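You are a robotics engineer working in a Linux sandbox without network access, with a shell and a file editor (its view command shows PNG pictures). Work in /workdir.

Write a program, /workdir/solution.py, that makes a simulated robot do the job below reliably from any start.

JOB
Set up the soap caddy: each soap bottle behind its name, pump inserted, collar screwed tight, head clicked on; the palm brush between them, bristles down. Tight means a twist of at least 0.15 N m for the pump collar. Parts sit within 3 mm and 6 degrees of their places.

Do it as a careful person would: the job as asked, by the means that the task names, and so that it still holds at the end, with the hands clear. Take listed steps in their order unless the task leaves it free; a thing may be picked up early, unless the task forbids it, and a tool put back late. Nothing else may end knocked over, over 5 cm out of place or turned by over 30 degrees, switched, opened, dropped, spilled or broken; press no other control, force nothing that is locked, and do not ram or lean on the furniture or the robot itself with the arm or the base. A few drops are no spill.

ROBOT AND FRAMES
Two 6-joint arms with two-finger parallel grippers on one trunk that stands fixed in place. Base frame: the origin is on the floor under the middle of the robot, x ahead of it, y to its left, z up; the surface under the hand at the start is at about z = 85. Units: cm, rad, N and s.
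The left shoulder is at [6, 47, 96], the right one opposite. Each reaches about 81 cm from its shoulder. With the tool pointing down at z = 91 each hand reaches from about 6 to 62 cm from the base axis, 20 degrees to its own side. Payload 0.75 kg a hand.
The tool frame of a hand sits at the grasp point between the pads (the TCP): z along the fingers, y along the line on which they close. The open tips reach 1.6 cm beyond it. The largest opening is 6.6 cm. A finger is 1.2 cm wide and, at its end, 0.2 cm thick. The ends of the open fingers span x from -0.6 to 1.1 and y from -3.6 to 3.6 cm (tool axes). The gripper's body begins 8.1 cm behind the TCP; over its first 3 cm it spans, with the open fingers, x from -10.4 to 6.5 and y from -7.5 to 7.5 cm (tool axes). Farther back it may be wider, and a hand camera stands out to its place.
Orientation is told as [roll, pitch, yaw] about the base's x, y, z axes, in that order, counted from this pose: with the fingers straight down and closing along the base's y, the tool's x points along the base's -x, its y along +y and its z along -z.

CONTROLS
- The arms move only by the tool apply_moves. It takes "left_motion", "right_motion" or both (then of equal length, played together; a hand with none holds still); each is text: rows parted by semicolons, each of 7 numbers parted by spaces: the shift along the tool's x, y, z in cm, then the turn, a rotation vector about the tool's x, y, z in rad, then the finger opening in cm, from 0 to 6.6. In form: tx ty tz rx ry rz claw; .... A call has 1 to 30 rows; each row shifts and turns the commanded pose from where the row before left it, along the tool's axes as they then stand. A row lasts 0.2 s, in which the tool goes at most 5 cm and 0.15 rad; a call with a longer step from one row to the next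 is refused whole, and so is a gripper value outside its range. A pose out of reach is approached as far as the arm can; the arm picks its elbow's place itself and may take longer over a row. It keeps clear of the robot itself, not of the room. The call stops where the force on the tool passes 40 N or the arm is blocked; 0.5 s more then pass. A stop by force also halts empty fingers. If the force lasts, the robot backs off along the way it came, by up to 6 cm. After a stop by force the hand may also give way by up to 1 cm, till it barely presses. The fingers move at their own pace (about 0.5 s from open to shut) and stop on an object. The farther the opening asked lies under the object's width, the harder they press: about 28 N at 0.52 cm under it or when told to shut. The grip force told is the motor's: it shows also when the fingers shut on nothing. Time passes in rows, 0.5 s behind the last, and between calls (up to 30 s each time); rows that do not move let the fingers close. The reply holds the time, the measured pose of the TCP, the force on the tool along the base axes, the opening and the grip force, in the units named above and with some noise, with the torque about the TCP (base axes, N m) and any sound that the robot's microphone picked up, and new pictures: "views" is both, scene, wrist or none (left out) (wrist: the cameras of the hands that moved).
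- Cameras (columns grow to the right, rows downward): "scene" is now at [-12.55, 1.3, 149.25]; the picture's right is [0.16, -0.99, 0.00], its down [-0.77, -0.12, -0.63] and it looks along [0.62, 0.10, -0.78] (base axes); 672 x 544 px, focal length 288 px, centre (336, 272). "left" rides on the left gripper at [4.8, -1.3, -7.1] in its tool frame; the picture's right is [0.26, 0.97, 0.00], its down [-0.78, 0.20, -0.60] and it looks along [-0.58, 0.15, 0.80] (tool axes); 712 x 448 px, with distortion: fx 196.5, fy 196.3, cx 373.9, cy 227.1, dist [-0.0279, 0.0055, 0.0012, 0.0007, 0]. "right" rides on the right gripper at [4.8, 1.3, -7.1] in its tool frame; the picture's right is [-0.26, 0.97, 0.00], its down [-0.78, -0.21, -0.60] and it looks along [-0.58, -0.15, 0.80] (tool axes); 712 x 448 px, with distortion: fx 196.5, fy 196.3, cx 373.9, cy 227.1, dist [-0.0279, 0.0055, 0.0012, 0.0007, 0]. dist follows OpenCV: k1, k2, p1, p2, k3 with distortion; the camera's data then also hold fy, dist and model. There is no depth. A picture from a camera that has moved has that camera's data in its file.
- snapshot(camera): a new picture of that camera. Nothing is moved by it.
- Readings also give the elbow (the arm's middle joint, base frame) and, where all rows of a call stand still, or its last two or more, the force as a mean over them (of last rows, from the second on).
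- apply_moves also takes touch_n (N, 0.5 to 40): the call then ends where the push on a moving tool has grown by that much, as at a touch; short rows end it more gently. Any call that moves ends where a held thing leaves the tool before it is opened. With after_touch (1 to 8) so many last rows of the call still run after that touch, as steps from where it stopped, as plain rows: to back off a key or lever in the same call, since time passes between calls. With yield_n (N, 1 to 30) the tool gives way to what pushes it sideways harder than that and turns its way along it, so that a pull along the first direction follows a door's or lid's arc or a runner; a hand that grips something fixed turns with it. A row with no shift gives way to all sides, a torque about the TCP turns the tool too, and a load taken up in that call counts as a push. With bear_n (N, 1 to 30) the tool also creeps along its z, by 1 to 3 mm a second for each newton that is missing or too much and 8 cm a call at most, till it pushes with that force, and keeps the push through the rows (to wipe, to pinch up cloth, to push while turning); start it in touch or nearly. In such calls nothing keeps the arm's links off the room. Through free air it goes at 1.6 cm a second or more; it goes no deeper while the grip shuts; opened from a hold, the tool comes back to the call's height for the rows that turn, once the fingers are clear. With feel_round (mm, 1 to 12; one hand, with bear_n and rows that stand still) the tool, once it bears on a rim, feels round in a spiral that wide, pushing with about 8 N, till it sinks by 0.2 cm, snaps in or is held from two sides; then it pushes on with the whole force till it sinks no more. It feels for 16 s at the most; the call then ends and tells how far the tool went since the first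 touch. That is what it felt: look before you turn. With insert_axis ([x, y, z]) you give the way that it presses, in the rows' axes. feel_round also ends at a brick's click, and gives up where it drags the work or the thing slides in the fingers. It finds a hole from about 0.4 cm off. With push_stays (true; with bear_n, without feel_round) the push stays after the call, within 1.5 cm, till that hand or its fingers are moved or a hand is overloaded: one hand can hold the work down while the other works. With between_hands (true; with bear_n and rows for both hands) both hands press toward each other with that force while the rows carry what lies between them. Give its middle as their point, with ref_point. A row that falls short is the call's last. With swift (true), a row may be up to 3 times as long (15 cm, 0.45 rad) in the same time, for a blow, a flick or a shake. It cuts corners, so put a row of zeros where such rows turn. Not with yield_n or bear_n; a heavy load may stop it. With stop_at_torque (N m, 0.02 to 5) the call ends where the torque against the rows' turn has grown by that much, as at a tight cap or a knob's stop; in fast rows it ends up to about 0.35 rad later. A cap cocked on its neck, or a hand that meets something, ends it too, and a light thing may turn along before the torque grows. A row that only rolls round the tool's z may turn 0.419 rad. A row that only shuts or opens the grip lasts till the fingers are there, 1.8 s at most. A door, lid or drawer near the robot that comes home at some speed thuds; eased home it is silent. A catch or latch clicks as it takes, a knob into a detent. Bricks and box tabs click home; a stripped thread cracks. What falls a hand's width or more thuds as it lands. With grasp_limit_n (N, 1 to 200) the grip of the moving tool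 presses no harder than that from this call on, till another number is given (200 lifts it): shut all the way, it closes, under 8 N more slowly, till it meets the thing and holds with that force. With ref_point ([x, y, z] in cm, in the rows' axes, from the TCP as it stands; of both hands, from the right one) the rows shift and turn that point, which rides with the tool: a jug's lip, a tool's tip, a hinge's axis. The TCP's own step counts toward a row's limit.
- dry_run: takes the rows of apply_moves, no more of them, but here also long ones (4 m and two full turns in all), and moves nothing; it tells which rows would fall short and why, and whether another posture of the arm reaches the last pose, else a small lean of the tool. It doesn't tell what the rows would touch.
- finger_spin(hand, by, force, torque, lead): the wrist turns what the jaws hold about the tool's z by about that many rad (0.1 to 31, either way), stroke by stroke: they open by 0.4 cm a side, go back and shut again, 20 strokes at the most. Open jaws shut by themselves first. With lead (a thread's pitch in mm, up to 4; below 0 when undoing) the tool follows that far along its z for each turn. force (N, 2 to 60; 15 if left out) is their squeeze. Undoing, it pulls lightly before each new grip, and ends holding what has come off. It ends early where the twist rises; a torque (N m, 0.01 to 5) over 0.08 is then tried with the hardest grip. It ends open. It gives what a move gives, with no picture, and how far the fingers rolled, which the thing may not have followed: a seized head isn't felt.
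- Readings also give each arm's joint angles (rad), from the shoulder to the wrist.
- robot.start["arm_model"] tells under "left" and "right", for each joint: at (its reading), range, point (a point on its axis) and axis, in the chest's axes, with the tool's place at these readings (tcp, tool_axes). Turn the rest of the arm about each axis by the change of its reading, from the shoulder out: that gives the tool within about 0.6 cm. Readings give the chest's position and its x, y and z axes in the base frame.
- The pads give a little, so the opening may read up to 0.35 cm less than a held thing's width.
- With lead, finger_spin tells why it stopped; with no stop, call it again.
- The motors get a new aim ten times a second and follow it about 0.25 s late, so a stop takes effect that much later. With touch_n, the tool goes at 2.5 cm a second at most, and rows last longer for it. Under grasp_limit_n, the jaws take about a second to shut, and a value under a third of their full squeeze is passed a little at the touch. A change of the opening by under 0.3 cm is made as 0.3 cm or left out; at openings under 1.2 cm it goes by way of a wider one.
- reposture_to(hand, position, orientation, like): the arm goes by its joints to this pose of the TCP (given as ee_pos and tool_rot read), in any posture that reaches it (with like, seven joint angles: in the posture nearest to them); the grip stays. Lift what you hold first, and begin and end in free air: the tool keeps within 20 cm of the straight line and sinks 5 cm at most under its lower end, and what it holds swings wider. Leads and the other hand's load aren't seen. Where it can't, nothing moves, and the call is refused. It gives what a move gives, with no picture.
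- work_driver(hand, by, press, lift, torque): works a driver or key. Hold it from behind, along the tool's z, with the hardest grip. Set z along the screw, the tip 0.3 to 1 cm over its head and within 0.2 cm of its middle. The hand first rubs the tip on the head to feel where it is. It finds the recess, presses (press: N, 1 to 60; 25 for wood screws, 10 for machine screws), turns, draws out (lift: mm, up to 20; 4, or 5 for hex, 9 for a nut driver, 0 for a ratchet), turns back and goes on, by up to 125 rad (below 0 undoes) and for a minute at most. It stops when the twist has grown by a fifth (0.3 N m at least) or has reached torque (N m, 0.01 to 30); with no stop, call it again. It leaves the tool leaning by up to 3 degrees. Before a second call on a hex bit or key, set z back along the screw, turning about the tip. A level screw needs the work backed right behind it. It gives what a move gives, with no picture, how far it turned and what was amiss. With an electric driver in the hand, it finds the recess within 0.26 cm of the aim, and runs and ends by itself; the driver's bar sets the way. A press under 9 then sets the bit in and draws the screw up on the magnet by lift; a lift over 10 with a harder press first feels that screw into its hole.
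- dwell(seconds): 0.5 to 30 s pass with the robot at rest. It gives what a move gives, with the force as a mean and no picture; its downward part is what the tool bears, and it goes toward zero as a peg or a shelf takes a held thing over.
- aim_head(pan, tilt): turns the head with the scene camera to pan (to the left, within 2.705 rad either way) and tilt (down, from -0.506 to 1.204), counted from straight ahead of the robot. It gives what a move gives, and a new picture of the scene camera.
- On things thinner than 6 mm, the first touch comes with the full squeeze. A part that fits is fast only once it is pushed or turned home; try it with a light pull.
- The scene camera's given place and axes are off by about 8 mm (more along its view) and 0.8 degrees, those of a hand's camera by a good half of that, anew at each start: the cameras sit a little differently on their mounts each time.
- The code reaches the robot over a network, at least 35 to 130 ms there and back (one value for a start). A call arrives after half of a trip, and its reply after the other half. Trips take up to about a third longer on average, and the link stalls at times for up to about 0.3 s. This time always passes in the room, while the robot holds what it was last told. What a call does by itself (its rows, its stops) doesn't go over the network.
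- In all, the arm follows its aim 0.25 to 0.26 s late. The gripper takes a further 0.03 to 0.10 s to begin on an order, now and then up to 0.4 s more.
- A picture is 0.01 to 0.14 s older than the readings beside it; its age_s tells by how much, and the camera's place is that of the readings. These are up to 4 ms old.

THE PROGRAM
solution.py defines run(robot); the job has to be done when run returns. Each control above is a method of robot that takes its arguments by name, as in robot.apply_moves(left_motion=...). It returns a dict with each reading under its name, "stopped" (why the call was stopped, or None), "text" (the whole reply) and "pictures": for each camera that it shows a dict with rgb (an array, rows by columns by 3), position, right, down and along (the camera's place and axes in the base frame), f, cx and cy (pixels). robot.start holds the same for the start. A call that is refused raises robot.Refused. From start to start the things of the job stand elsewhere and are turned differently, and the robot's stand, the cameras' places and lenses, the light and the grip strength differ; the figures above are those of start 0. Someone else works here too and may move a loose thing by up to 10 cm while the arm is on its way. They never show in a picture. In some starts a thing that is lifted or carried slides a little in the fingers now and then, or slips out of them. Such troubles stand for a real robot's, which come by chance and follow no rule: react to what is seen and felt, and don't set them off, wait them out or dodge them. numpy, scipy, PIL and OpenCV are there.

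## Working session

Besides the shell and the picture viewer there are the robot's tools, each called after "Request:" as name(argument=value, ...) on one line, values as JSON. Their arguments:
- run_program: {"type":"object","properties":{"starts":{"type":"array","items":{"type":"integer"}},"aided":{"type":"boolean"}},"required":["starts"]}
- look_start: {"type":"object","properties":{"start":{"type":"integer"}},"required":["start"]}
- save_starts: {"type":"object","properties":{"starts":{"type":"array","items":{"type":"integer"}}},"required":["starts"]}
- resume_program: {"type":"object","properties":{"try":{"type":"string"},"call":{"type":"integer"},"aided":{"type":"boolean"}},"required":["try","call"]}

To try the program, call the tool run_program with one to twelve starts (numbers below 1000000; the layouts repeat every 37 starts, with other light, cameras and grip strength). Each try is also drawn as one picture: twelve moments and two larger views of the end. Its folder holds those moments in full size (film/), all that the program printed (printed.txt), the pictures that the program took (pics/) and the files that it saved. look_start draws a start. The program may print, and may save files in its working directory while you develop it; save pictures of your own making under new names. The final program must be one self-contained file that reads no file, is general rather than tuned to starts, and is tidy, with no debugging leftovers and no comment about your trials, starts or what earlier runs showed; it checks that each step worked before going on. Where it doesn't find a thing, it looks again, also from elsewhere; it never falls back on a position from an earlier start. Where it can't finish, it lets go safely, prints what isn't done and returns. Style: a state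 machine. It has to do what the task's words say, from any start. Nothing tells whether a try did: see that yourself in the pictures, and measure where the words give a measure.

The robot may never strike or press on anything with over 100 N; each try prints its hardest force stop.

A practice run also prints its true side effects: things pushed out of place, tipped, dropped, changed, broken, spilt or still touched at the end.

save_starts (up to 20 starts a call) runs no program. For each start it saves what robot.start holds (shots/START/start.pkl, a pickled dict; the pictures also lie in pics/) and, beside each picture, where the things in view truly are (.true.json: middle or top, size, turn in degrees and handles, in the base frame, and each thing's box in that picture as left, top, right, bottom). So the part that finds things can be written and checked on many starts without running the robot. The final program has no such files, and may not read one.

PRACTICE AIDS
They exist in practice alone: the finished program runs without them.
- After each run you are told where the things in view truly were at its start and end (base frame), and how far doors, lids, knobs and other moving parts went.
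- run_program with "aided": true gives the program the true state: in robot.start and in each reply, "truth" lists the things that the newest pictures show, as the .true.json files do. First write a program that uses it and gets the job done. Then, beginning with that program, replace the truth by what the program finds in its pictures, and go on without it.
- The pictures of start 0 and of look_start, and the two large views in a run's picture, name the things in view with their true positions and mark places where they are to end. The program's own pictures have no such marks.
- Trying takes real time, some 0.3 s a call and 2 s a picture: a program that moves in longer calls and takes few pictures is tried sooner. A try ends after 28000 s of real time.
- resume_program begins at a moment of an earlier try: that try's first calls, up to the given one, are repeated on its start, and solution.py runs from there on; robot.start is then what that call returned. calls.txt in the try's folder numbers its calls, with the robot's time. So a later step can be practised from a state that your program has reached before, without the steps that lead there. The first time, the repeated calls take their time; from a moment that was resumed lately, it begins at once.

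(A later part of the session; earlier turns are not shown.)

```bash
cd /workdir && cat src/e_plan.py src/f_scene.py
```

```text
# ---------------------------------------------------------------- planning

HAND_BOXES = np.array([[(-0.5, 0, -8.5), (3.5, 7.5, 1.2)], [(4.75, 0, -8.2), (1.75, 2.5, 1.3)],
                       [(-6.7, 0, -11.6), (3.7, 2.2, 1.9)], [(0, 0, -15), (3, 3, 5.3)]])
FAR_LIMIT = 69.0
BACK_OFF = 8.0
NOTHING = np.zeros((0, 3))
SPINS = np.radians(np.arange(-180, 180, 10))
LEANS = (0.0, 0.25, 0.45, 0.65, 0.85, 1.05, 1.25, 1.45, 1.65)


class Hold(NamedTuple):
    """The pose of the TCP in a thing's axes."""
    point: np.ndarray
    axes: np.ndarray

    def spun(self, angles):
        return Hold(about_z(angles) @ self.point, about_z(angles) @ self.axes)

    def tool_on(self, thing):
        return thing.at(self.point), thing.axes @ self.axes

    def thing_at(self, point, axes):
        return point - axes @ self.axes.T @ self.point, axes @ self.axes.T


class Handling(NamedTuple):
    """How a part is gripped and seated."""
    height: float   # of the gripped point on the part's axis
    pad: tuple      # where that point lies in the tool's axes
    width: float    # the opening read while the part is held
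    opening: float  # the opening with which the fingers come and go
    lean: float     # the best lean of the tool
    depth: float    # how far the part sinks once it has begun to enter its seat

    def hold(self, lean):
        return Hold(self.height * UP - leaning(0, lean) @ self.pad, leaning(0, lean))


BOTTLE_HANDLING = Handling(7.8, (0.35, 0, 0.2), 5.0, OPEN, 0.55, 2.2)
HANDLING = {
    "dish bottle": BOTTLE_HANDLING,
    "hand bottle": BOTTLE_HANDLING,
    "insert": Handling(10.9, (0.3, 0, 0.7), 0.8, 3.2, 0.5, 8.5),
    "collar": Handling(1.25, (0.3, 0, 0.8), 3.3, 5.0, 0.35, 4.2),
    "head": Handling(1.4, (0.3, 0, 0.7), 2.3, 4.2, 0.35, 1.3),
    "brush": Handling(6.1, (0.3, 0, 0.5), 3.1, 5.0, 0.8, 2.2),
}


class Approach(NamedTuple):
    """A way to a thing: the arm, its hold before the spin about the thing's axis, and the way back."""
    cost: float
    arm: Arm
    hold: Hold
    spin: float
    away: np.ndarray

    def tool_on(self, thing, back=0.0):
        point, axes = self.hold.spun(self.spin).tool_on(thing)
        return point + back * self.away, axes


def finger_points(opening):
    sections = [section for near, far in zip(FINGER, FINGER[1:]) for section in np.linspace(near, far, 3)[:2]]
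    return np.vstack([finger_corners(section, opening, side) for section in sections for side in (-1, 1)])


def arm_cloud(arm, joints, opening, load=NOTHING):
    """Points on the hand, its load and the forearm, and the room that each of them needs."""
    fingers, body = finger_points(opening), np.vstack([box_points(middle, half, 3.0) for middle, half in HAND_BOXES])
    point, axes, pivots, _ = arm.true_chain(joints)
    hand = point[..., None, :] + np.vstack([fingers, body, load]) @ inverse(axes)
    forearm = np.linspace(pivots[..., 3, :], pivots[..., 2, :], 8, axis=-2)
    return np.concatenate([hand, forearm], -2), np.repeat([0.15, 0.7, 0.3, 4.5], [len(fingers), len(body), len(load), 8])


def clearance(arm, joints, opening, obstacles, load=NOTHING, partner=None):
    """Spare room, up to 2 cm, between an arm and the counter, the obstacles and the other arm."""
    cloud, needs = arm_cloud(arm, joints, opening, load)
    distances = np.minimum(cloud[..., 2] - COUNTER + 0.6 * (needs < 0.2), needs + 2)
    for thing in obstacles:
        distances = np.minimum(distances, thing.distance(cloud, needs + 2))
    other, other_needs = partner or arm_cloud(arm.partner, arm.partner.joints, arm.partner.gap)
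    near = ((cloud > other.min(0) - 12) & (cloud < other.max(0) + 12)).all(-1)
    gaps, nearest = cKDTree(other).query(cloud[near])
    distances[near] = np.minimum(distances[near], gaps - 1.8 * other_needs[nearest] - 0.2)
    return (distances - needs).min(-1)


def crowding(room):
    return np.where(room > 0, 3 * ramp(room, 1.2, 0) ** 2, np.inf)


def path_strain(arm, paths):
    """The worst strain along each path; infinite where the wrist would have to flip."""
    smooth = np.abs(np.diff(paths, axis=-2)).max((-1, -2)) < 0.9
    return np.where(smooth, arm.strain(paths).max(-1), np.inf)


def share_in_view(arm, joints, points):
    """The share of the points that the hand's camera would see past the fingers and their load."""
    position, axes = arm.camera_pose(joints)
    local = (points - position[..., None, :]) @ axes
    return ((sample(arm.lens.free, arm.lens.pixels(local)) > 0.99) & (local[..., 2] > 3)).mean(-1)


def plan_approach(arm, thing, hold, opening, obstacles, rise, picking):
    """The best way for a hand to come to a thing, or leave it, while the thing can rise straight up."""
    points, axes = hold.spun(SPINS).tool_on(thing)
    best = Approach(np.inf, arm, hold, 0.0, UP)
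    for aways in (-axes[..., 2], np.tile(UP, (len(SPINS), 1))):
        shifts = np.stack([BACK_OFF * aways, 0.4 * BACK_OFF * aways, 0 * aways] + [0 * aways + k * rise * UP for k in (0.5, 1)], 1)
        paths = arm.solve(points[:, None] + shifts, np.repeat(axes[:, None], 5, 1))
        costs = path_strain(arm, paths) + 0.6 * np.abs(paths[:, 2, 3]) + 0.3 * (paths[:, 2, 5] / np.pi) ** 2
        if picking:
            position, camera = arm.camera_pose(paths[:, :2])
            sight = np.einsum("nki,nkij->nkj", thing.at(hold.point * UP) - position, camera)
            costs += 3 * ramp((sight[..., 1] / sight[..., 2]).min(1), -0.7, -1.0)
            shut = finger_points(HANDLING[thing.kind].width + 1.2) @ inverse(axes) + points[:, None]
            costs += 3 * ramp(thing.distance(shut, 1.0).min(1), 0.2, -0.2)
        hopeful = np.flatnonzero(costs < min(best.cost, 50))
        if len(hopeful):
            room = clearance(arm, paths[hopeful], opening, obstacles).min(1)
            if picking:
                room = np.minimum(room, 3 * clearance(arm, paths[hopeful, :3], opening, thing.family()).min(1))
            costs = costs[hopeful] + crowding(room)
            if costs.min() < best.cost:
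                k = hopeful[np.argmin(costs)]
                best = Approach(float(costs.min()), arm, hold, SPINS[k], aways[k])
    return best


def plan_transfer(arms, part, goal, obstacles, rises):
    """The best approach for picking a part up that also lets the same hand put it at the goal."""
    handling, best = HANDLING[part.kind], Approach(np.inf, None, None, 0.0, UP)
    for lean, arm in product(sorted(LEANS, key=lambda lean: abs(lean - handling.lean)), arms):
        hold, cost = handling.hold(lean), 1.5 * abs(lean - handling.lean)
        if cost < best.cost:
            pick = plan_approach(arm, part, hold, handling.opening, obstacles, rises[0], True)
            cost += pick.cost
        if cost < best.cost:
            cost += plan_approach(arm, goal, hold, handling.opening, obstacles, rises[1], False).cost
        if cost < best.cost:
            best = pick._replace(cost=cost)
    return best


def plan_route(arm, goal, obstacles, load=NOTHING):
    """A joint path to the goal, by way of raised postures where the straight one is crowded."""
    def detours(joints):
        point, axes = arm.pose(joints)
        inward = unit((arm.shoulder - point) * [1, 1, 0])
        shifts = np.array([up * UP + back * inward for up, back in ((5, 0), (10, 0), (6, 7), (16, 0), (13, 10), (22, 14))])
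        postures = arm.postures(point + shifts, np.tile(axes, (len(shifts), 1, 1)), joints)
        return [joints] + [posture for posture in postures if np.isfinite(arm.strain(posture))]

    routes = [np.array([arm.joints, first, second, goal]) for first, second in product(detours(arm.joints), detours(goal))]
    routes.sort(key=lambda route: np.linalg.norm(np.diff(arm.pose(route)[0], axis=0), axis=1).sum())
    best, best_room = None, -np.inf
    for route in routes:
        path = np.vstack([arm.sweep(a, b) for a, b in zip(route, route[1:]) if np.any(a != b)] or [goal])
        steps = np.vstack([arm.joints, path])
        steps = np.insert(steps, range(1, len(steps)), (steps[1:] + steps[:-1]) / 2, axis=0)
        points, room = arm.pose(steps)[0], clearance(arm, steps, max(arm.gap, arm.opening), obstacles, load)
        room = np.minimum(room, max(FAR_LIMIT, points[0, 0], points[-1, 0]) + 2 - points[:, 0])
        needed = np.min([room[end] + 0.25 * np.linalg.norm(points - points[end], axis=1) for end in (0, -1)], 0)
        spare = (room - np.minimum(needed, 1.9)).min()
        if spare > best_room:
            best, best_room = path, spare
        if spare > -0.2:
            break
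    if best_room < -1.2:
        raise Setback("there is no clear route")
    return best


def plan_views_near(arm, point, axes, marks, obstacles, load):
    """Two postures near a pose from which the camera best fixes the place of the marks."""
    ahead = unit(cross(axes[:, 1], UP))
    frame = np.array([ahead, cross(UP, ahead), UP])
    tilts = (0.0, 0.3) if len(load) else (0.0, 0.35, 0.7)
    grid = np.array(list(product((3, 0, -4, -8, -13), (-7, -3.5, 0, 3.5, 7), (0, 3, 7, 11), tilts)))
    tilted = Rotation.from_rotvec(grid[:, 3:] * frame[1]).as_matrix() @ axes
    postures = arm.postures(point + grid[:, :3] @ frame, tilted)
    shares = share_in_view(arm, postures, marks)
    usable = (arm.strain(postures) < 4) & (shares > 0.3)
    usable[usable] = clearance(arm, postures[usable], arm.gap, obstacles, load) > 0.8
    if not usable.any():
        raise Setback("the seat cannot be seen from nearby")
    postures, shares, offsets = postures[usable], shares[usable], np.linalg.norm(grid[usable] * [1, 1, 1, 15], axis=1)
    sights = marks.mean(0) - arm.camera_pose(postures)[0]
    across = np.eye(3) - unit(sights)[:, :, None] * unit(sights)[:, None]
    knowledge = across * (shares ** 2 / np.maximum((sights ** 2).sum(1), 100))[:, None, None]
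    doubt = np.linalg.inv(knowledge[:, None] + knowledge + np.diag([1e-5, 1e-5, 4e-4]))
    costs = np.sqrt(doubt[..., 0, 0] + doubt[..., 1, 1]) * (1 + 0.025 * (offsets[:, None] + offsets))
    pair = sorted(set(np.unravel_index(np.argmin(costs), costs.shape)), key=lambda k: -offsets[k])
    return postures[pair]


def lookouts(arm, marks, obstacles, floor, seed=0):
    """Random postures above a floor from which the camera sees most of the marks, and how much of them."""
    random, count = np.random.default_rng(seed), 6000
    points = marks.mean(0) * [1, 1, 0] + random.uniform([-24, -18, floor], [16, 18, floor + 9], (count, 3))
    axes = leaning(arm.heading_to(points) + random.uniform(-0.8, 0.8, count), random.uniform(0, 1.1, count),
                   random.choice([0, 1, 2], count) * random.uniform(-1.6, 1.6, count))
    postures = arm.postures(points, axes)
    postures = postures[(arm.strain(postures) < 1.0) & (points[:, 0] > 20) & (np.abs(postures[:, 3]) < 1.3)]
    shares = share_in_view(arm, postures, marks)
    postures, shares = postures[shares > 0.6 * shares.max(initial=0)][:400], shares[shares > 0.6 * shares.max(initial=0)][:400]
    cloud, needs = arm_cloud(arm, postures, OPEN)
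    safe = (cloud[..., 2] - needs > floor - 3).all(1) & (cloud[..., 0] < FAR_LIMIT + 2).all(1) & (shares > 0)
    safe &= clearance(arm, postures, OPEN, obstacles) > 1.9
    return postures[safe], shares[safe]


def lookout_behind(arm, marks, outward, obstacles):
    """A posture from which the camera sees marks on a face that is turned away from the robot, or None."""
    random, count = np.random.default_rng(0), 4000
    cameras = marks.mean(0) + np.outer(random.uniform(5, 15, count), outward) + random.uniform([0, -9, 14], [0, 9, 22], (count, 3))
    axes = leaning(arm.heading_to(cameras) + random.uniform(-0.7, 0.7, count), random.uniform(0, 1.1, count),
                   random.uniform(-3.0, 3.0, count))
    postures = arm.postures(cameras - axes @ arm.mount()[0], axes)
    merit = share_in_view(arm, postures, marks) * (unit(cameras - marks.mean(0)) @ outward) * (arm.strain(postures) < 2)
    for k in np.argsort(-merit)[:300]:
        cloud, needs = arm_cloud(arm, postures[k], OPEN)
        low, far = (cloud[:, 2] - needs).min() < COUNTER + 11, cloud[:, 0].max() > FAR_LIMIT + 1
        if merit[k] > 0.15 and not low and not far and clearance(arm, postures[k], OPEN, obstacles) > 1.9:
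            return postures[k]
    return None


def spread_out(postures, count):
    """Postures that differ from each other as much as may be, in an order that keeps the ways short."""
    scaled = postures / (postures.std(0) + 0.01)
    chosen = [int(np.argmin(np.linalg.norm(scaled - scaled.mean(0), axis=1)))]
    while len(chosen) < min(count, len(postures)):
        chosen.append(int(np.argmax(np.linalg.norm(scaled[:, None] - scaled[chosen], axis=2).min(1))))
    ordered = [chosen.pop(0)]
    while chosen:
        ordered.append(min(chosen, key=lambda k: np.abs(postures[k] - postures[ordered[-1]]).max()))
        chosen.remove(ordered[-1])
    return postures[ordered]


class Twist(NamedTuple):
    """How one hand holds a bottle while the other turns its collar, from a first spin to a last."""
    cost: float
    brace: Approach
    turner: Approach
    last_spin: float


def plan_strokes(arm, collar, obstacles, partner):
    """The best approach for turning a collar clockwise beside the other hand, and the spin at which a stroke ends."""
    handling, best = HANDLING["collar"], (Approach(np.inf, arm, None, 0.0, UP), 0.0)
    spins = arm.heading_to(collar.foot) + np.radians(np.arange(100, -101, -5))
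    for lean in (0.0, 0.3, 0.55, 0.8, 1.0, 1.2):
        hold = handling.hold(lean)
        points, axes = hold.spun(spins).tool_on(collar)
        postures = arm.postures(points, axes)
        costs = arm.strain(postures) + np.where(np.abs(postures[:, 3]) < 1.45, 0, np.inf)
        hopeful = costs < 3.5
        room = clearance(arm, postures[hopeful], handling.opening, obstacles, partner=partner)
        costs[hopeful], costs[~hopeful] = costs[hopeful] + crowding(room), np.inf
        jumps = np.abs(np.diff(postures, axis=0)).max(1) > 0.3
        for first in np.flatnonzero(np.isfinite(costs)):
            spans = range(first + 6, min(first + 33, len(spins)))
            cost, last = min(((costs[first:k + 1].max() + 45 / (k - first) + 0.5 * lean, k)
                              for k in spans if not jumps[first:k].any()), default=(np.inf, 0))
            if cost < best[0].cost:
                away = -axes[first, :, 2]
                ways = arm.solve(points[first] + np.outer([0, 3, 6], away), np.tile(axes[first], (3, 1, 1)), postures[first])
                if np.isfinite(path_strain(arm, ways)) and clearance(arm, ways, handling.opening, obstacles, partner=partner).min() > 0:
                    best = Approach(cost, arm, hold, spins[first], away), spins[last]
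    return best


def plan_twist(arms, bottle, collar, obstacles):
    """The best way for one hand to hold a bottle from the side while the other screws its collar on."""
    best = Twist(np.inf, None, None, 0.0)
    bare = [thing for thing in obstacles if thing.kind != "collar" or thing not in bottle.family()]
    for arm, lean in product(arms, (1.1, 1.25, 1.4)):
        hold, options = BOTTLE_HANDLING._replace(height=7.3).hold(lean), []
        spins = arm.heading_to(bottle.foot) + np.radians(np.arange(-70, 71, 14))
        for spin, point, axes in zip(spins, *hold.spun(spins).tool_on(bottle)):
            path = arm.solve(point - np.outer([7, 3.5, 0], axes[:, 2]), np.tile(axes, (3, 1, 1)))
            cost = 0.6 * float(path_strain(arm, path))
            if cost < best.cost:
                cost += float(crowding(clearance(arm, path, OPEN, [t for t in obstacles if t is not bottle]).min()))
                options.append((Approach(cost, arm, hold, spin, -axes[:, 2]), path[-1]))
        for brace, posture in sorted(options, key=lambda option: option[0].cost)[:4]:
            if brace.cost + 1.4 < best.cost:
                partner = arm_cloud(arm, posture, BOTTLE_HANDLING.width)
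                turner, last_spin = plan_strokes(arm.partner, collar, bare, partner)
                if brace.cost + turner.cost < best.cost:
                    best = Twist(brace.cost + turner.cost, brace, turner, last_spin)
    return best


# ---------------------------------------------------------------- what is on the counter

STOCK = {"caddy": 1, "stand": 1, "dish bottle": 1, "hand bottle": 1, "brush": 1, "collar": 2, "head": 2, "insert": 2}
WORK_MIDDLE, WORK_EXTENT = np.array([51.5, 8.0, COUNTER]), (24.5, 53.0)
UPRIGHT_YAWS = {"caddy": range(40, 141, 5), "stand": range(0, 180, 10), "head": range(0, 360, 20), "insert": ()}
LEAST_SCORE = {"caddy": 0.6, "stand": 0.45, "dish bottle": 0.45, "hand bottle": 0.35, "brush": 0.35,
               "collar": 0.6, "head": 0.62, "insert": 0.55}
# The ways in which a part comes to rest when it falls: how far it is tipped, and how it is rolled about its axis.
FALLEN = {"dish bottle": [(90, 0)], "hand bottle": [(90, 0)], "brush": [(98, 0)], "insert": [(84, 0)],
          "collar": [(90, 0)], "head": [(90, 90), (90, -90)]}
ON_COUNTER = (0.8, 0.8, 0.08, 0, 0, 0.15)
IN_SEAT = (0.25, 0.25, 0.08, 0.004, 0.004, 0)
GOOD_SHARE = 0.42


def resting(kind, spot, axes):
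    """A thing with these axes that rests on the counter with its middle over a spot."""
    thing = Thing(kind, spot, axes)
    return thing.moved(np.r_[(spot - thing.middle())[:2], COUNTER - thing.at(thing.shape.skin)[:, 2].min()])


def upright_poses(kind, spot):
    return [Thing(kind, spot, about_z(np.radians(yaw))) for yaw in UPRIGHT_YAWS.get(kind, [0])]


def fallen_poses(kind, spot):
    return [resting(kind, spot, about_z(np.radians(yaw)) @ about_y(np.radians(tip)) @ about_z(np.radians(roll)))
            for tip, roll in FALLEN.get(kind, ()) for yaw in range(0, 360, 12)]


class Scene:
    """The things that rest on the counter, what they carry, and the thing in a hand."""

    def __init__(self):
        self.loose, self.held, self.decoys = [], None, []

    def things(self, without=None):
        left_out = without.family() if without else []
        return [thing for root in self.loose for thing in root.family() if thing not in left_out]

    def all_of(self, kind):
        return [thing for thing in self.things() + (self.held.family() if self.held else []) if thing.kind == kind]

    def one(self, kind):
        return next(iter(self.all_of(kind)), None)

    def lineage(self, thing):
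        """The things that carry a thing, from the counter up, and the thing itself."""
        return [carrier for carrier in self.things() if thing in carrier.family()]

    def remove(self, thing):
        carriers = self.lineage(thing)
        (carriers[-2].carries if len(carriers) > 1 else self.loose).remove(thing)

    def others(self, thing):
        return [other for other in self.things() if other is not thing]

    def match(self, thing, view, radius):
        """Search round a thing's place. Returns the best score, the pose there, and how much of it should show."""
        wide = radius > 5
        free = uncovered(view, self.things(thing) if wide else self.others(thing))
        expected = (sample(free, view.project(thing.outline(view)[0])) > 0.5).mean()
        if thing.kind == "head":
            turns = np.radians(range(-180, 180, 20))
        elif len(thing.shape.boxes) or thing.tilt() > 0.5:
            turns = np.radians(range(-48, 49, 6) if wide else range(-12, 13, 4))
        else:
            turns = [0.0]
        found = search(view, free, [thing.moved(rotation=about_z(angle)) for angle in turns], (radius, radius))
        return (*(found[0] if found else (0.0, thing)), expected)

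    def discover(self, kind, view, trials, extent):
        """Add the things of a kind that show in a view and are not known yet."""
        missing = STOCK[kind] - len(self.all_of(kind))
        if missing <= 0 or not trials:
            return
        found = [thing for score, thing in search(view, uncovered(view, self.things()), trials, extent)
                 if score > LEAST_SCORE[kind] and self.plausible(thing)]
        self.loose += found[:missing]
        if found and kind == "stand":
            found[0].carries = [Thing("insert", found[0].at([x, 0, 0.9])) for x in (-2.8, 2.8)]

    def plausible(self, thing):
        ruled_out = any(kind == thing.kind and norm(spot - thing.middle()) < 2.5 for kind, spot in self.decoys)
        skin = thing.at(thing.shape.skin)
        return not ruled_out and all(other.distance(skin, 0.0).min() > -0.9 for other in self.things(thing))

    def take_stock(self, view):
        """Bring the known things up to date from a wide view, and add those that are missing."""
        for thing in sorted(self.loose, key=lambda thing: list(STOCK).index(thing.kind)):
            score, _, expected = self.match(thing, view, 1.6)
            if expected > 0.3 and score < 0.75 * expected * LEAST_SCORE[thing.kind]:
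                score, pose, _ = self.match(thing, view, 12.0)
                if score > LEAST_SCORE[thing.kind] * (0.7 if thing.carries else 1.0):
                    thing.place(pose.foot, pose.axes)
                elif expected > 0.8 and not thing.carries and thing.kind != "caddy":
                    self.loose.remove(thing)
        for kind in STOCK:
            self.discover(kind, view, upright_poses(kind, WORK_MIDDLE), WORK_EXTENT)

    def refine(self, thing, view):
        """Mend a thing's place a little by one more close view."""
        share, pose = fit(thing, [view], self.others(thing), (0.08, 0.08, 0.02, 0, 0, 0.002), reaches=(5, 3, 2, 2))
        if share > GOOD_SHARE:
            thing.place(pose.foot, pose.axes)

    def locate(self, thing, views):
        """Fit a thing, and those that carry it, to close views. Returns whether it is there."""
        root, *carried = self.lineage(thing)
        share, pose = fit(root, views, self.others(root), ON_COUNTER, reaches=(8, 5, 4, 3, 2, 2))
        for radius, enough in ((2.5, 0.7), (12.0, GOOD_SHARE)):
            if share < enough:
                score, start, expected = self.match(root, views[-1], radius)
                if score > 0.2 and (expected > 0.3 or root is thing):
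                    recent = views if norm(start.foot - root.foot) < 2.5 else views[-1:]
                    other_share, other_pose = fit(start, recent, self.things(root), ON_COUNTER)
                    if other_share > max(share + 0.08, GOOD_SHARE):
                        share, pose = other_share, other_pose
        for member, inner in zip([root] + carried, carried + [None]):
            if share > GOOD_SHARE * 0.8:
                member.place(pose.foot, pose.axes)
            if inner:
                share, pose = fit(inner, views, self.others(inner), IN_SEAT)
        return share > GOOD_SHARE * 0.8

    def free_spots(self, view, room):
        """Places on the counter with bare room around them."""
        spots = np.array(list(product(np.arange(35, 52, 2.5), np.arange(-30, 41, 2.5), [COUNTER])))
        discs = spots[:, None] + np.vstack([circle(0, radius, np.linspace(0, 6.2, 20)) for radius in (0.8, 2.2, 3.6, 5)])
        bare = sample(view.colour, view.project(discs)).max((1, 2)) < 105
        for thing in self.things():
            bare &= np.linalg.norm(thing.at(thing.shape.skin)[:, :2] - spots[:, None, :2], axis=2).min(1) > room
        return spots[bare]


NAMES_READ = 0.12


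def name_evidence(view, caddy, others):
    """Above zero if the green name shows at the caddy's +x end or the orange one at its -x end, below if swapped."""
    face, evidence = np.sign(caddy.local(view.position)[1]) * 3.5, 0.0
    ratio = np.log((view.colour[..., 0] + 4) / (view.colour[..., 1] + 4))
    free = uncovered(view, [other for other in others if norm(other.middle() - view.position) < norm(caddy.foot - view.position) + 5])
    plain = view.project(caddy.at([[x, face, 1.5] for x in np.linspace(-10, 10, 41)]))
    steep = abs(unit(caddy.local(view.position) - [0, face, 1.5])[1]) < 0.25 or abs(caddy.local(view.position)[1]) < 3.5
    for end in () if steep else (1, -1):
        patch = view.project(caddy.at([[end * x, face, z] for x in np.arange(5.5, 9.6, 0.1) for z in (1.1, 1.3, 1.5, 1.7, 1.9)]))
        seen = (sample(free, patch) > 0.99) & (sample(view.colour, patch).max(-1) > 60)
        paper = (sample(free, plain) > 0.99) & (sample(view.likeness(WHITE), plain) > 0.3)
        if seen.mean() > 0.5 and paper.sum() > 5:
            tinge = (sample(ratio, patch)[seen] - np.median(sample(ratio, plain)[paper])).mean()
            evidence -= end * np.sign(tinge) * max(0.0, abs(tinge) - 0.025)
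    return evidence
```

```bash
cd /workdir && cat src/g_job.py; cat dev/devlib.py
```

```text
# ---------------------------------------------------------------- the job

HOLE_SPACING = 7.5
CADDY_FLOOR = 0.8
# How high the foot of a seated part lies over the foot of the insert or bottle that takes it.
SEAT_HEIGHT = {"insert": 3.1, "collar": 7.9, "head": 10.8}
THREAD_TRAVEL = 0.6
CLICK_TRAVEL = 0.45
GIVE = 0.9
TWIST_WANTED = 0.26
MOST_SETBACKS = 7


class State(Enum):
    FIND_CADDY = auto()
    CALIBRATE = auto()
    READ_NAMES = auto()
    SURVEY = auto()
    CHOOSE = auto()
    SEEK = auto()
    PLAN = auto()
    PICK = auto()
    CARRY = auto()
    SEAT = auto()
    LET_GO = auto()
    BRACE = auto()
    SCREW = auto()
    CLICK = auto()
    RECOVER = auto()
    FINISH = auto()
    DONE = auto()


class Step(NamedTuple):
    action: str
    kind: str
    bottle: str = ""

    def __str__(self):
        return f"{self.action} the {self.kind}" + (f" of the {self.bottle}" if self.bottle not in ("", self.kind) else "")


class Job:
    """The state machine. Each state has a method of its name, which returns the next state."""

    def __init__(self, robot):
        self.robot, self.scene = robot, Scene()
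        self.arms = left, right = Arm(robot, "left"), Arm(robot, "right")
        left.partner, right.partner = right, left
        self.head_camera = self.overview = None
        self.holes, self.steps, self.step, self.setbacks = {}, [], None, {}
        # The part in transfer, the spot on the counter if it is not bound for its seat, and how it is held.
        self.part = self.spot = self.way = self.hold = self.twist = None
        self.hold_share = 0.0

    def run(self):
        state = State.FIND_CADDY
        while state is not State.DONE:
            try:
                state = getattr(self, state.name.lower())()
            except (Setback, self.robot.Refused) as setback:
                print(f"Setback in {state.name}: {setback}")
                self.setbacks[self.step] = self.setbacks.get(self.step, 0) + 1
                state = State.FINISH if self.setbacks[self.step] > MOST_SETBACKS + 4 else State.RECOVER

    # Knowledge

    def base_of(self, step):
        """The thing that takes the step's part, if it is ready for it."""
        if step.kind not in SEAT_HEIGHT:
            return self.scene.one("caddy")
        bottle = self.scene.one(step.bottle)
        return bottle and bottle.part(step.bottle if step.kind == "insert" else "insert")

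    def seated(self, step):
        base = self.base_of(step)
        return base and base.part(step.kind)

    def is_done(self, step):
        part = self.seated(step)
        return bool(part) and (step.action == "seat" or part.fast)

    def seat_of(self, step):
        base = self.base_of(step)
        if step.kind in SEAT_HEIGHT:
            return base.on_axis(SEAT_HEIGHT[step.kind])
        return base.at([self.holes[step.kind], 0, CADDY_FLOOR])

    def goal(self):
        """The part, upright where it is to be put."""
        return Thing(self.part.kind, self.seat_of(self.step) if self.spot is None else self.spot)

    def entry_depth(self):
        return HANDLING[self.part.kind].depth if self.spot is None else 0.0

    def rise_of(self, part):
        return HANDLING[part.kind].depth + 1.5 if part not in self.scene.loose else 3.0

    # Motion

    def load_of(self, arm):
        """Points on what the hand carries, in its own axes."""
        if not self.scene.held or arm is not self.way.arm:
            return NOTHING
        point, axes = self.hold.tool_on(self.scene.held)
        return (np.vstack([thing.at(thing.shape.skin) for thing in self.scene.held.family()]) - point) @ axes

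    def go(self, arm, posture):
        arm.follow(plan_route(arm, posture, self.scene.things(), self.load_of(arm)))

    def park(self, arm):
        point = np.array([33.0, 42.0 * arm.side, 116.0])
        lean = np.arccos(-self.hold.axes[2, 2]) if len(self.load_of(arm)) else 0.3
        if norm(arm.pose()[0] - point) > 3:
            self.go(arm, arm.postures(point, leaning(arm.heading_to(point), lean)))

    def back_away(self, arm, away, distance=6.0):
        point, axes = arm.pose()
        arm.follow(arm.line(point + distance * away, axes, step=1.5))

    def lower(self, arm, point, axes):
        """Lower the tool in short steps till something holds it up. Returns how far above the point that is."""
        arm.anchor()
        level = arm.pose()[0][2]
        while level > point[2] - GIVE and arm.pose()[0][2] - level < GIVE:
            level = max(level - 0.7, point[2] - GIVE - 0.01)
            arm.follow(arm.line(np.r_[point[:2], level], axes, arm.goal, 0.35), rest=1, touching=True)
        return arm.pose()[0][2] - point[2]

    def press(self, arm, pushes):
        """Bear down harder and harder till a snap is heard."""
        for push in pushes:
            if "snap" not in arm.heard:
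                point, axes = arm.pose()
                arm.follow(arm.line(point, axes, arm.goal).repeat(2, 0), rest=2, touching=True, push=push)
        return "snap" in arm.heard

    # Seeing

    def head_view(self):
        view = View(self.robot.snapshot(camera="scene")["pictures"]["scene"])
        view.position, view.axes = self.head_camera or (view.position, view.axes)
        return view

    def look(self, arm):
        """A hand's view; what the hand holds is checked in it and then struck from it."""
        view = arm.look()
        if len(self.load_of(arm)):
            self.check_hold(arm, view)
            view.free = uncovered(view, self.scene.held.family())
        return view

    def check_hold(self, arm, view):
        """Make sure that the part is still in the hand, and find its new pose if it has slid."""
        part, (point, axes) = self.scene.held, arm.pose()
        if arm.gap < 0.5 * HANDLING[part.kind].width:
            raise Setback(f"the {part.kind} is no longer in the hand")
        part.place(*self.hold.thing_at(point, axes))
        pivot, riders = HANDLING[part.kind].height, part.family()[1:]
        share, _ = fit(part, [view], riders, (0.02, 0.02, 0.02, 0.003, 0.003, 0.003), axes, pivot, (3, 2))
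        if share < 0.8 * self.hold_share:
            starts = [part.moved(-sunk * UP, turn(swing * axes[:, 1]), pivot)
                      for sunk, swing in product((0.0, 0.4, 0.9), (0.0, -0.15, 0.15))]
            best, pose = max((fit(start, [view], (), (0.25, 0.03, 0.25, 0.005, 0.1, 0.005), axes, pivot, (9, 6, 4, 3, 2))
                              for start in starts), key=lambda result: result[0])
            if best > share + 0.12:
                part.place(pose.foot, pose.axes)
                self.hold, self.hold_share = Hold(part.local(point), part.axes.T @ axes), best

    def watch(self, arm, thing, point, axes):
        """Fix a thing's place from two postures near a pose. Returns the views, or None if it is not there."""
        skin, views = thing.shape.skin, []
        marks = thing.at(skin[skin[:, 2] > thing.shape.height - 3.4])
        for posture in plan_views_near(arm, point, axes, marks, self.scene.things(), self.load_of(arm)):
            self.go(arm, posture)
            views.append(self.look(arm))
            before = thing.middle()
            found = self.scene.locate(thing, views)
            if found and norm(thing.middle() - before) > 2.5:
                return views[-1:]
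        return views if found else None

    # States: getting ready

    def find_caddy(self):
        for arm in self.arms:
            arm.opening = OPEN
            self.park(arm)
        for spot in ((45, 8), (50, 25), (50, -10)):
            offset = np.r_[spot, COUNTER] - self.robot.start["pictures"]["scene"]["position"]
            reply = self.robot.aim_head(pan=float(np.arctan2(offset[1], offset[0])), tilt=float(np.arcsin(-unit(offset)[2])))
            self.scene, self.head_camera = Scene(), None
            self.scene.take_stock(View(reply["pictures"]["scene"]))
            if self.scene.one("caddy"):
                return State.CALIBRATE
        raise Setback("the caddy is not in sight")

    def calibrate(self):
        caddy = self.scene.one("caddy")
        calibration = Calibration(self.arms, caddy, ())
        for arm in self.arms:
            arm.errors = np.zeros(15)
        for arm in self.arms:
            postures = lookouts(arm, caddy.at(caddy.shape.skin[::7]), self.scene.things(), COUNTER + 19,
                                self.setbacks.get(None, 0))[0]
            for posture in spread_out(postures, 8):
                self.go(arm, posture)
                calibration.add(arm.look())
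            self.park(arm)
            if calibration.count(arm) < 5 or min(calibration.shares) < 0.6:
                raise Setback("the views of the caddy do not agree")
        view = self.head_view()
        if lock_on_caddy(view, caddy, (), 0.04) < 0.5:
            raise Setback("the caddy is not where the hands saw it")
        self.head_camera, self.name_views = (view.position, view.axes), calibration.views
        self.scene.loose = [caddy]
        self.scene.take_stock(view)
        return State.READ_NAMES

    def read_names(self):
        caddy = self.scene.one("caddy")
        votes = [name_evidence(view, caddy, self.scene.others(caddy)) for view in self.name_views]
        far_side = np.sign(caddy.axes[0, 1]) * 3.5
        for arm, end in product(self.arms, (HOLE_SPACING, -HOLE_SPACING)):
            if abs(np.sum(votes)) < NAMES_READ:
                marks = caddy.at([[end + x, far_side, 1.5] for x in np.linspace(-2.5, 2.5, 9)])
                posture = lookout_behind(arm, marks, np.sign(far_side) * caddy.axes[:, 1], self.scene.things())
                if posture is not None:
                    self.park(arm.partner)
                    self.go(arm, posture)
                    view = arm.look()
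                    self.scene.locate(caddy, [view])
                    votes.append(name_evidence(view, caddy, self.scene.others(caddy)))
        if abs(np.sum(votes)) < NAMES_READ:
            raise Setback("the names on the caddy cannot be read")
        dish_end = np.sign(np.sum(votes)) * HOLE_SPACING
        self.holes = {"dish bottle": dish_end, "hand bottle": -dish_end, "brush": 0.0}
        bottles = sorted(("dish bottle", "hand bottle"), key=lambda kind: -caddy.at([self.holes[kind], 0, 0])[1])
        for bottle in bottles:
            self.steps += [Step("seat", bottle, bottle), Step("seat", "insert", bottle),
                           Step("seat", "collar", bottle), Step("tighten", "collar", bottle)]
        self.steps += [Step(action, "head", bottle) for bottle in bottles for action in ("seat", "click")]
        self.steps.append(Step("seat", "brush"))
        return State.SURVEY

    def survey(self):
        for arm in self.arms:
            self.park(arm)
        self.overview = self.head_view()
        self.scene.take_stock(self.overview)
        return State.CARRY if self.scene.held else State.CHOOSE

    # States: deciding

    def open_steps(self):
        """The steps that can be taken, in order. A bottle that was taken out for its collar waits for that."""
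        blocked = set()
        for step in self.steps:
            bottle = self.scene.one(step.bottle)
            waits = (step.kind == step.bottle and bottle and bottle.set_aside
                     and not any(self.given_up(other) for other in self.steps if other.bottle == step.bottle)
                     and not self.is_done(Step("tighten", "collar", step.bottle)))
            if self.is_done(step) or waits:
                continue
            if self.given_up(step) or (step.bottle in blocked and step.kind != step.bottle):
                blocked.add(step.bottle)
            else:
                yield step

    def given_up(self, step):
        return self.setbacks.get(step, 0) >= MOST_SETBACKS

    def choose(self):
        self.step = next(self.open_steps(), None)
        if self.step is None:
            return State.FINISH
        if self.step.action == "click":
            return State.CLICK
        if self.step.kind == "collar":
            bottle = self.scene.one(self.step.bottle)
            collar = Thing("collar", self.seat_of(self.step) - THREAD_TRAVEL * UP)
            self.twist = plan_twist(self.arms, bottle, collar, self.scene.things())
            if self.twist.cost > 10.5 and not bottle.set_aside:
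                return self.set_aside(bottle)
            if self.step.action == "tighten":
                return State.BRACE
        return State.PLAN

    def spare_parts(self):
        return [part for part in self.scene.all_of(self.step.kind) if self.scene.lineage(part)[0].kind in (part.kind, "stand")]

    def plan(self):
        if not self.spare_parts():
            return State.SEEK
        goal, depth = Thing(self.step.kind, self.seat_of(self.step)), HANDLING[self.step.kind].depth
        ways = [(plan_transfer(self.arms, part, goal, self.scene.things(part), (self.rise_of(part), depth + 1.5)), part)
                for part in self.spare_parts()]
        way, part = min(ways, key=lambda entry: entry[0].cost + 0.02 * norm(entry[1].foot - goal.foot))
        if way.cost < 9:
            self.way, self.part, self.spot = way, part, None
            return State.PICK
        return self.set_aside(self.scene.one(self.step.bottle) if part.kind == "insert" else part)

    def set_aside(self, part):
        """Plan to put a part on a free spot from which the step can be done."""
        seat, obstacles, best = self.seat_of(self.step), self.scene.things(part), (np.inf, None, None)
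        spots = self.scene.free_spots(self.overview, 6.5)
        for spot in sorted(spots, key=lambda spot: norm(spot - [40, 0, COUNTER]))[:24:2]:
            moved = Thing(part.kind, spot)
            if part.kind == self.step.kind:
                onward = plan_transfer(self.arms, moved, Thing(part.kind, seat), obstacles, (3.0, HANDLING[part.kind].depth + 1.5))
            else:
                collar = Thing("collar", spot + (SEAT_HEIGHT["insert"] + SEAT_HEIGHT["collar"] - THREAD_TRAVEL) * UP)
                onward = plan_twist(self.arms, moved, collar, obstacles + [moved])
            if onward.cost < best[0]:
                way = plan_transfer(self.arms, part, moved, obstacles, (self.rise_of(part), 2.0))
                best = min(best, (way.cost + onward.cost, way, spot), key=lambda entry: entry[0])
            if best[0] < 5:
                break
        if best[1] is None:
            raise Setback(f"no hand can bring the {part.kind} to where it is needed")
        self.part, (_, self.way, self.spot) = part, best
        return State.PICK

    def seek(self):
        """Look for a missing part, also lying down, and also with the hands' cameras."""
        kind = self.step.kind
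        self.scene.discover(kind, self.overview, fallen_poses(kind, WORK_MIDDLE), WORK_EXTENT)
        for x, y in product((38, 58), (0, 25, -25, 48)):
            if self.spare_parts():
                return State.PLAN
            spot, arm = np.array([x, y, COUNTER]), self.arms[y <= 0]
< truncated lines 335-357 >
... back in (BACK_OFF, 3.0):
            if not views:
                self.lose_sight_of(part)
            point, axes = way.tool_on(part)
            if norm(point - planned_point) > 2.5 or norm(turn_vector(axes @ planned_axes.T)) > 0.35:
                return State.CHOOSE
            if back == BACK_OFF:
                self.go(arm, arm.postures(*way.tool_on(part, back)))
            else:
                arm.follow(arm.line(*way.tool_on(part, back), step=1.5))
                views = views if self.scene.locate(part, views + [arm.look()]) else None
        if not views:
            self.lose_sight_of(part)
        if norm(way.tool_on(part)[0] - point) > 1.0:
            self.back_away(arm, way.away)
            return State.CHOOSE
        point, axes = way.tool_on(part)
        arm.follow(arm.line(point, axes), rest=1)
        arm.settle(point, axes, 0.18, 0.2, 3)
        arm.grip(0)
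        if abs(arm.gap - handling.width) > 0.6:
            raise Setback(f"the fingers did not close on the {part.kind}")
        self.take_up(arm, part)
        return State.CARRY

    def lose_sight_of(self, part):
        if part in self.scene.loose and not part.carries:
            self.scene.loose.remove(part)
            self.scene.decoys.append((part.kind, part.middle()))
        raise Setback(f"the {part.kind} is not where it was seen")

    def take_up(self, arm, part):
        """Note how the fingers hold the part, and lift it clear."""
        view, rise, height = arm.look(), self.rise_of(part), HANDLING[part.kind].height
        point, axes = arm.pose()
        centred = part.moved(axes[:, 1] * ((point - part.on_axis(height)) @ axes[:, 1]))
        self.hold_share, pose = fit(centred, [view], self.scene.others(part), (0.04, 0.06, 0.04, 0.01, 0.01, 0.05), axes, height)
        part.place(pose.foot, pose.axes)
        self.scene.remove(part)
        self.scene.held, self.hold = part, Hold(part.local(point), part.axes.T @ axes)
        view.free = uncovered(view, part.family())
        arm.follow(arm.line(point + rise * UP, axes))

    def carry(self):
        arm, part, depth = self.way.arm, self.part, self.entry_depth()
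        way = plan_approach(arm, self.goal(), self.hold, HANDLING[part.kind].opening, self.scene.things(), depth + 1.5, False)
        if np.isinf(way.cost):
            return self.put_down()
        self.way = way
        if self.spot is None:
            point, axes = way.tool_on(self.goal())
            if not self.watch(arm, self.base_of(self.step), point + (depth + 2.0) * UP, axes):
                raise Setback(f"the seat of the {part.kind} is not where it was seen")
            if norm(way.tool_on(self.goal())[0] - point) > 2.0:
                return State.CARRY
        return State.SEAT

    def put_down(self):
        """Choose a free spot for the part in the hand."""
        arm, part = self.way.arm, self.part
        for spot in sorted(self.scene.free_spots(self.overview, 6.0), key=lambda spot: norm(spot - [40, 12 * arm.side, COUNTER]))[:20]:
            way = plan_approach(arm, Thing(part.kind, spot), self.hold, HANDLING[part.kind].opening, self.scene.things(), 2.0, False)
            if way.cost < 8 and part.kind != "insert":
                self.way, self.spot = way, spot
                return State.SEAT
        raise Setback(f"there is no place for the {part.kind}")

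    def seat(self):
        arm, part, depth = self.way.arm, self.part, self.entry_depth()
        slack = {"head": CLICK_TRAVEL + 0.4, "collar": 1.3}.get(part.kind, 0.8) if self.spot is None else 1.5
        nudges = [np.zeros(3)] * 2 + [0.12 * (1 + k // 4) * circle(0, 1, np.array([2.4 * k]))[0] for k in range(8)]
        point, axes = self.way.tool_on(self.goal())
        self.go(arm, arm.postures(point + (depth + 2.0) * UP, axes))
        for nudge in nudges:
            view = self.look(arm)
            if self.spot is None:
                self.scene.refine(self.base_of(self.step), view)
            point, axes = self.way._replace(hold=self.hold).tool_on(self.goal())
            point = point + nudge
            over = point + (min(depth, 2.8 if part.kind == "collar" else depth) + 0.6) * UP
            arm.follow(arm.line(point + (depth + 0.8) * UP, axes), rest=1)
            arm.follow(arm.line(over, axes), rest=1)
            arm.settle(over, axes, 0.07 if part.kind in ("collar", "head") else 0.13, 0.35, 6)
            arm.heard = ""
            if self.lower(arm, point, axes) < slack:
                part.fast = part.kind == "head" and self.spot is None and self.press(arm, (15, 20, 24))
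                return State.LET_GO
            arm.relax()
            arm.follow(arm.line(point + (depth + 1.5) * UP, axes))
        raise Setback(f"the {part.kind} does not go in")

    def let_go(self):
        arm, part = self.way.arm, self.part
        arm.relax()
        part.place(*self.hold.thing_at(*arm.pose()))
        arm.grip(HANDLING[part.kind].opening)
        self.scene.held = None
        upright = turn(np.arcsin(min(1.0, norm(cross(part.axes[:, 2], UP)))) * unit(cross(part.axes[:, 2], UP))) @ part.axes
        part.place(self.goal().foot, upright)
        part.set_aside = self.spot is not None and part.kind != self.step.kind
        (self.base_of(self.step).carries if self.spot is None else self.scene.loose).append(part)
        self.back_away(arm, self.way.away, 3.0)
        share, pose = fit(part, [arm.look()], self.scene.others(part), (0.2, 0.2, 0.4, 0.02, 0.02, 0.05))
        self.back_away(arm, self.way.away, BACK_OFF - 3.0)
        if self.spot is None and (share < 0.2 or pose.foot[2] - part.foot[2] > 1.3):
            self.scene.remove(part)
            raise Setback(f"the {part.kind} does not sit in its place")
        return State.SURVEY

    # States: making parts fast

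    def brace(self):
        if np.isinf(self.twist.cost):
            raise Setback("the hands cannot both reach the bottle")
        bottle, way = self.scene.one(self.step.bottle), self.twist.brace
        arm, turner = way.arm, self.twist.turner
        collar = Thing("collar", self.seat_of(self.step) - THREAD_TRAVEL * UP)
        planned = bottle.middle()
        arm.opening, turner.arm.opening = OPEN, HANDLING["collar"].opening
        self.go(arm, arm.postures(*way.tool_on(Thing(bottle.kind, bottle.foot), 7.0)))
        if not self.scene.locate(bottle, [arm.look()]):
            raise Setback("the bottle is not where it was seen")
        if norm(bottle.middle() - planned) > 2.0:
            return State.SURVEY
        point, axes = way.tool_on(Thing(bottle.kind, bottle.foot))
        arm.follow(arm.line(point, axes), rest=1)
        arm.settle(point, axes, 0.15, 0.3, 3)
        arm.grip(0)
        if abs(arm.gap - BOTTLE_HANDLING.width) > 0.6:
            raise Setback("the fingers did not close on the bottle")
        self.go(turner.arm, turner.arm.postures(*turner.tool_on(collar, 6.0)))
        view = turner.arm.look()
        for thing in (bottle, bottle.part("insert")):
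            self.scene.refine(thing, view)
        return State.SCREW

    def screw(self):
        (_, brace, turner, last_spin), handling = self.twist, HANDLING["collar"]
        arm, bottle = turner.arm, self.scene.one(self.step.bottle)
        collar = Thing("collar", bottle.on_axis(SEAT_HEIGHT["insert"] + SEAT_HEIGHT["collar"] - THREAD_TRAVEL))
        spins = np.linspace(turner.spin, last_spin, int((turner.spin - last_spin) / 0.07) + 2)
        arm.follow(arm.line(*turner.tool_on(collar)), rest=1)
        turned, tight = 0.0, False
        while not tight and turned < 4 * 2 * np.pi:
            arm.settle(*turner.tool_on(collar), 0.2, 0.25, 3)
            arm.grip(0)
            if abs(arm.gap - handling.width) > 0.5:
                raise Setback("the fingers did not close on the collar")
            stroke = arm.solve(*turner.hold.spun(spins).tool_on(collar), arm.joints)
            arm.anchor()
            for first in range(1, len(stroke), 4):
                arm.follow(stroke[first:first + 4], rest=2, touching=True, push=4.0)
                turned += len(stroke[first:first + 4]) * (spins[0] - spins[1])
                tight = (arm.torque[2] - brace.arm.torque[2]) / 2 > TWIST_WANTED
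                if tight:
                    break
            arm.relax()
            arm.grip(handling.opening)
            if not tight:
                arm.follow(stroke[::-1], rest=1)
        self.back_away(arm, -arm.pose()[1][:, 2])
        self.park(arm)
        brace.arm.relax()
        brace.arm.grip(OPEN)
        self.back_away(brace.arm, brace.away, 7.0)
        if not tight:
            raise Setback("the collar does not get tight")
        self.seated(self.step).fast = True
        self.seated(self.step).place(bottle.part("insert").on_axis(SEAT_HEIGHT["collar"] - THREAD_TRAVEL), np.eye(3))
        return State.SURVEY

    def click(self):
        raise Setback("not written")

    # States: ending

    def recover(self):
        """Free the hands, but keep hold of a part that is being carried."""
        for arm in self.arms:
            carrying = len(self.load_of(arm)) > 0
            if carrying and arm.gap < 0.5 * HANDLING[self.part.kind].width:
                self.scene.held, carrying = None, False
            if not carrying and arm.opening == 0:
                arm.relax()
                arm.grip(min(OPEN, arm.gap + 2.5))
                self.back_away(arm, -arm.pose()[1][:, 2], 5.0)
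        return State.SURVEY if self.steps else State.FIND_CADDY

    def finish(self):
        for step in self.steps:
            if not self.is_done(step):
                print(f"Not done: {step}")
        return State.DONE


def run(robot):
    Job(robot).run()


import pickle, time
np.set_printoptions(precision=3, suppress=True, linewidth=170)
def log(*a): print(*a, file=open('log.txt', 'a'))
class Rec:
    def __init__(s, robot):
        s._r = robot; s.start = robot.start; s.Refused = robot.Refused; s.n = 0; s.f = open('rec.pkl', 'wb'); s.dump('start', {}, robot.start)
    def dump(s, name, kw, rep):
        r = dict(rep); r['pictures'] = {c: {k: v for k, v in p.items() if k != 'rgb'} for c, p in (rep.get('pictures') or {}).items()}
        pickle.dump((s.n, name, kw, r), s.f); s.f.flush()
    def __getattr__(s, name):
        def call(**kw):
            rep = getattr(s._r, name)(**kw); s.n += 1; s.dump(name, kw, rep); s.last = rep
            return rep
        return call
def things(rep, name):
    return sorted([t for t in rep['truth'] if name in t['name']], key=lambda t: -t['centre'][1])
def save_state(arms, extra=None, name='state.pkl'):
    pickle.dump(([{k: v for k, v in a.__dict__.items() if k not in ('robot', 'reply')} for a in arms], extra), open(name, 'wb'))
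def load_state(robot, path):
    st, extra = pickle.load(open(path, 'rb')); arms = []
    for d in st:
        a = Arm.__new__(Arm); a.__dict__.update(d); a.robot = robot; arms.append(a)
        if robot: a.read(robot.start)
    return arms, extra
def load_rec(run):
    import glob, os
    out = []; f = open(run + '/rec.pkl', 'rb')
    try:
        while True: out.append(pickle.load(f))
    except EOFError: pass
    files = {c: sorted(glob.glob(f'{run}/pics/*_{c}.png'), key=lambda p: int(os.path.basename(p).split('_')[0])) for c in ('left', 'right', 'scene')}
    used = dict.fromkeys(files, 0)
    for n, name, kw, rep in out:
        for c, p in rep['pictures'].items():
            p['file'] = files[c][used[c]] if used[c] < len(files[c]) else None; used[c] += 1
    return out
def rec_reply(entry):
    n, name, kw, rep = entry; rep = dict(rep)
    rep['pictures'] = {c: dict(p, rgb=cv2.imread(p['file'])[..., ::-1].copy()) for c, p in rep['pictures'].items()}
    return rep
def tr(t): return {k: v for k, v in t.items() if k not in ('box', 'name')}
def state(a, tag=''):
    p, ax = a.pose()
    log(f'[{a.robot.n}] {tag:10s}', a.name[0], p.round(2), 'gap', a.gap, 'gf', a.reply[a.name + '_finger_force'], 'F', a.force, 'T', a.reply[a.name + '_ft_torque'], (a.reply['stopped'] or '')[:70], a.reply.get('sound', '') or '')
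def truth(robot, *names):
    rep = robot.snapshot(camera='scene')
    for n in names:
        for t in things(rep, n): log('   ', t['name'], t['centre'], 'yaw', t.get('yaw'), 'tilt', t.get('tilt'), t['foot_top_z'], {k: v for k, v in t.items() if k not in ('name', 'centre', 'yaw', 'tilt', 'foot_top_z', 'size', 'box')} or '')
    return rep
def hole(caddy, k): return np.r_[caddy[:2] + 7.5 * k * np.array([np.cos(caddy[2]), np.sin(caddy[2])]), 85.4]
def brief(robot, near, *names):
    rep = robot.snapshot(camera='scene'); out = ''
    for n in names:
        ts = things(rep, n)
        if not ts: out += f' | {n} unseen'; continue
        t = min(ts, key=lambda t: norm(np.array(t['centre'][:2]) - near[:2])); out += f" | {n} {t['centre']} y{t.get('yaw'):.0f} t{t.get('tilt')} {t['foot_top_z']}"
    log('     ', out); return rep
KINDS = {'soap caddy': 'caddy', 'pump stand': 'stand', 'dish soap bottle': 'dish bottle', 'hand soap bottle': 'hand bottle', 'pump insert': 'insert', 'pump collar': 'collar', 'pump head': 'head', 'palm brush': 'brush'}
def true_things(ts):
    out = []
    for t in ts:
        if t['name'] in KINDS:
            k = KINDS[t['name']]; yaw = np.radians(t['yaw'] - (90 if k == 'head' else 0)); ax = about_z(yaw)
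            out.append(Thing(k, np.r_[t['centre'][:2], t['foot_top_z'][0]] - (1.2 * ax[:, 0] if k == 'head' else 0), ax))
    return out
def closeup(v, thing, others=(), size=300, span=None, gam=.7, centre=None):
    """upright virtual view of a thing with its outline"""
    c = thing.on_axis(thing.shape.height / 2) if centre is None else centre; span = span or max(thing.shape.height / 2, thing.shape.radius) * 1.25
    z = unit(c - v.position); x = unit(cross(z, UP)); y = cross(z, x); U, V = np.meshgrid(np.linspace(-span, span, size), np.linspace(-span, span, size))
    px = v.project(c + U[..., None] * x + V[..., None] * y).astype(np.float32)
    im = (255 * (cv2.remap(v.rgb, px[..., 0], px[..., 1], cv2.INTER_CUBIC) / 255.) ** gam).astype(np.uint8)[..., ::-1].copy()
    p = thing.outline(v, others)[0]; p = p[v.sees(p)]; d = p - v.position; d = d * (norm(c - v.position) / (d @ z))[:, None]
    for a, b in zip(d @ x, d @ y): cv2.circle(im, (int(((a + span) / 2 / span * (size - 1)) * 16), int(((b + span) / 2 / span * (size - 1)) * 16)), 12, (0, 0, 255), -1, cv2.LINE_AA, 4)
    return im
def sheet(ims, cols, name='/workdir/dev/g.png'):
    ims = list(ims) + [0 * ims[0]] * (-len(ims) % cols)
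    cv2.imwrite(name, np.vstack([np.hstack(ims[k:k + cols]) for k in range(0, len(ims), cols)]))

class Still:
    def __init__(s, start): s.start = start
def old_arms(run='/workdir/runs/009_start1'):
    st, caddy = pickle.load(open(run + '/state.pkl', 'rb')); start = rec_reply(load_rec(run)[0]); arms = []
    for d in st:
        a = Arm(Still(start), d['name']); a.errors = d['errors']; a.given_mount = d['given_mount']; arms.append(a)
    return arms, caddy
```

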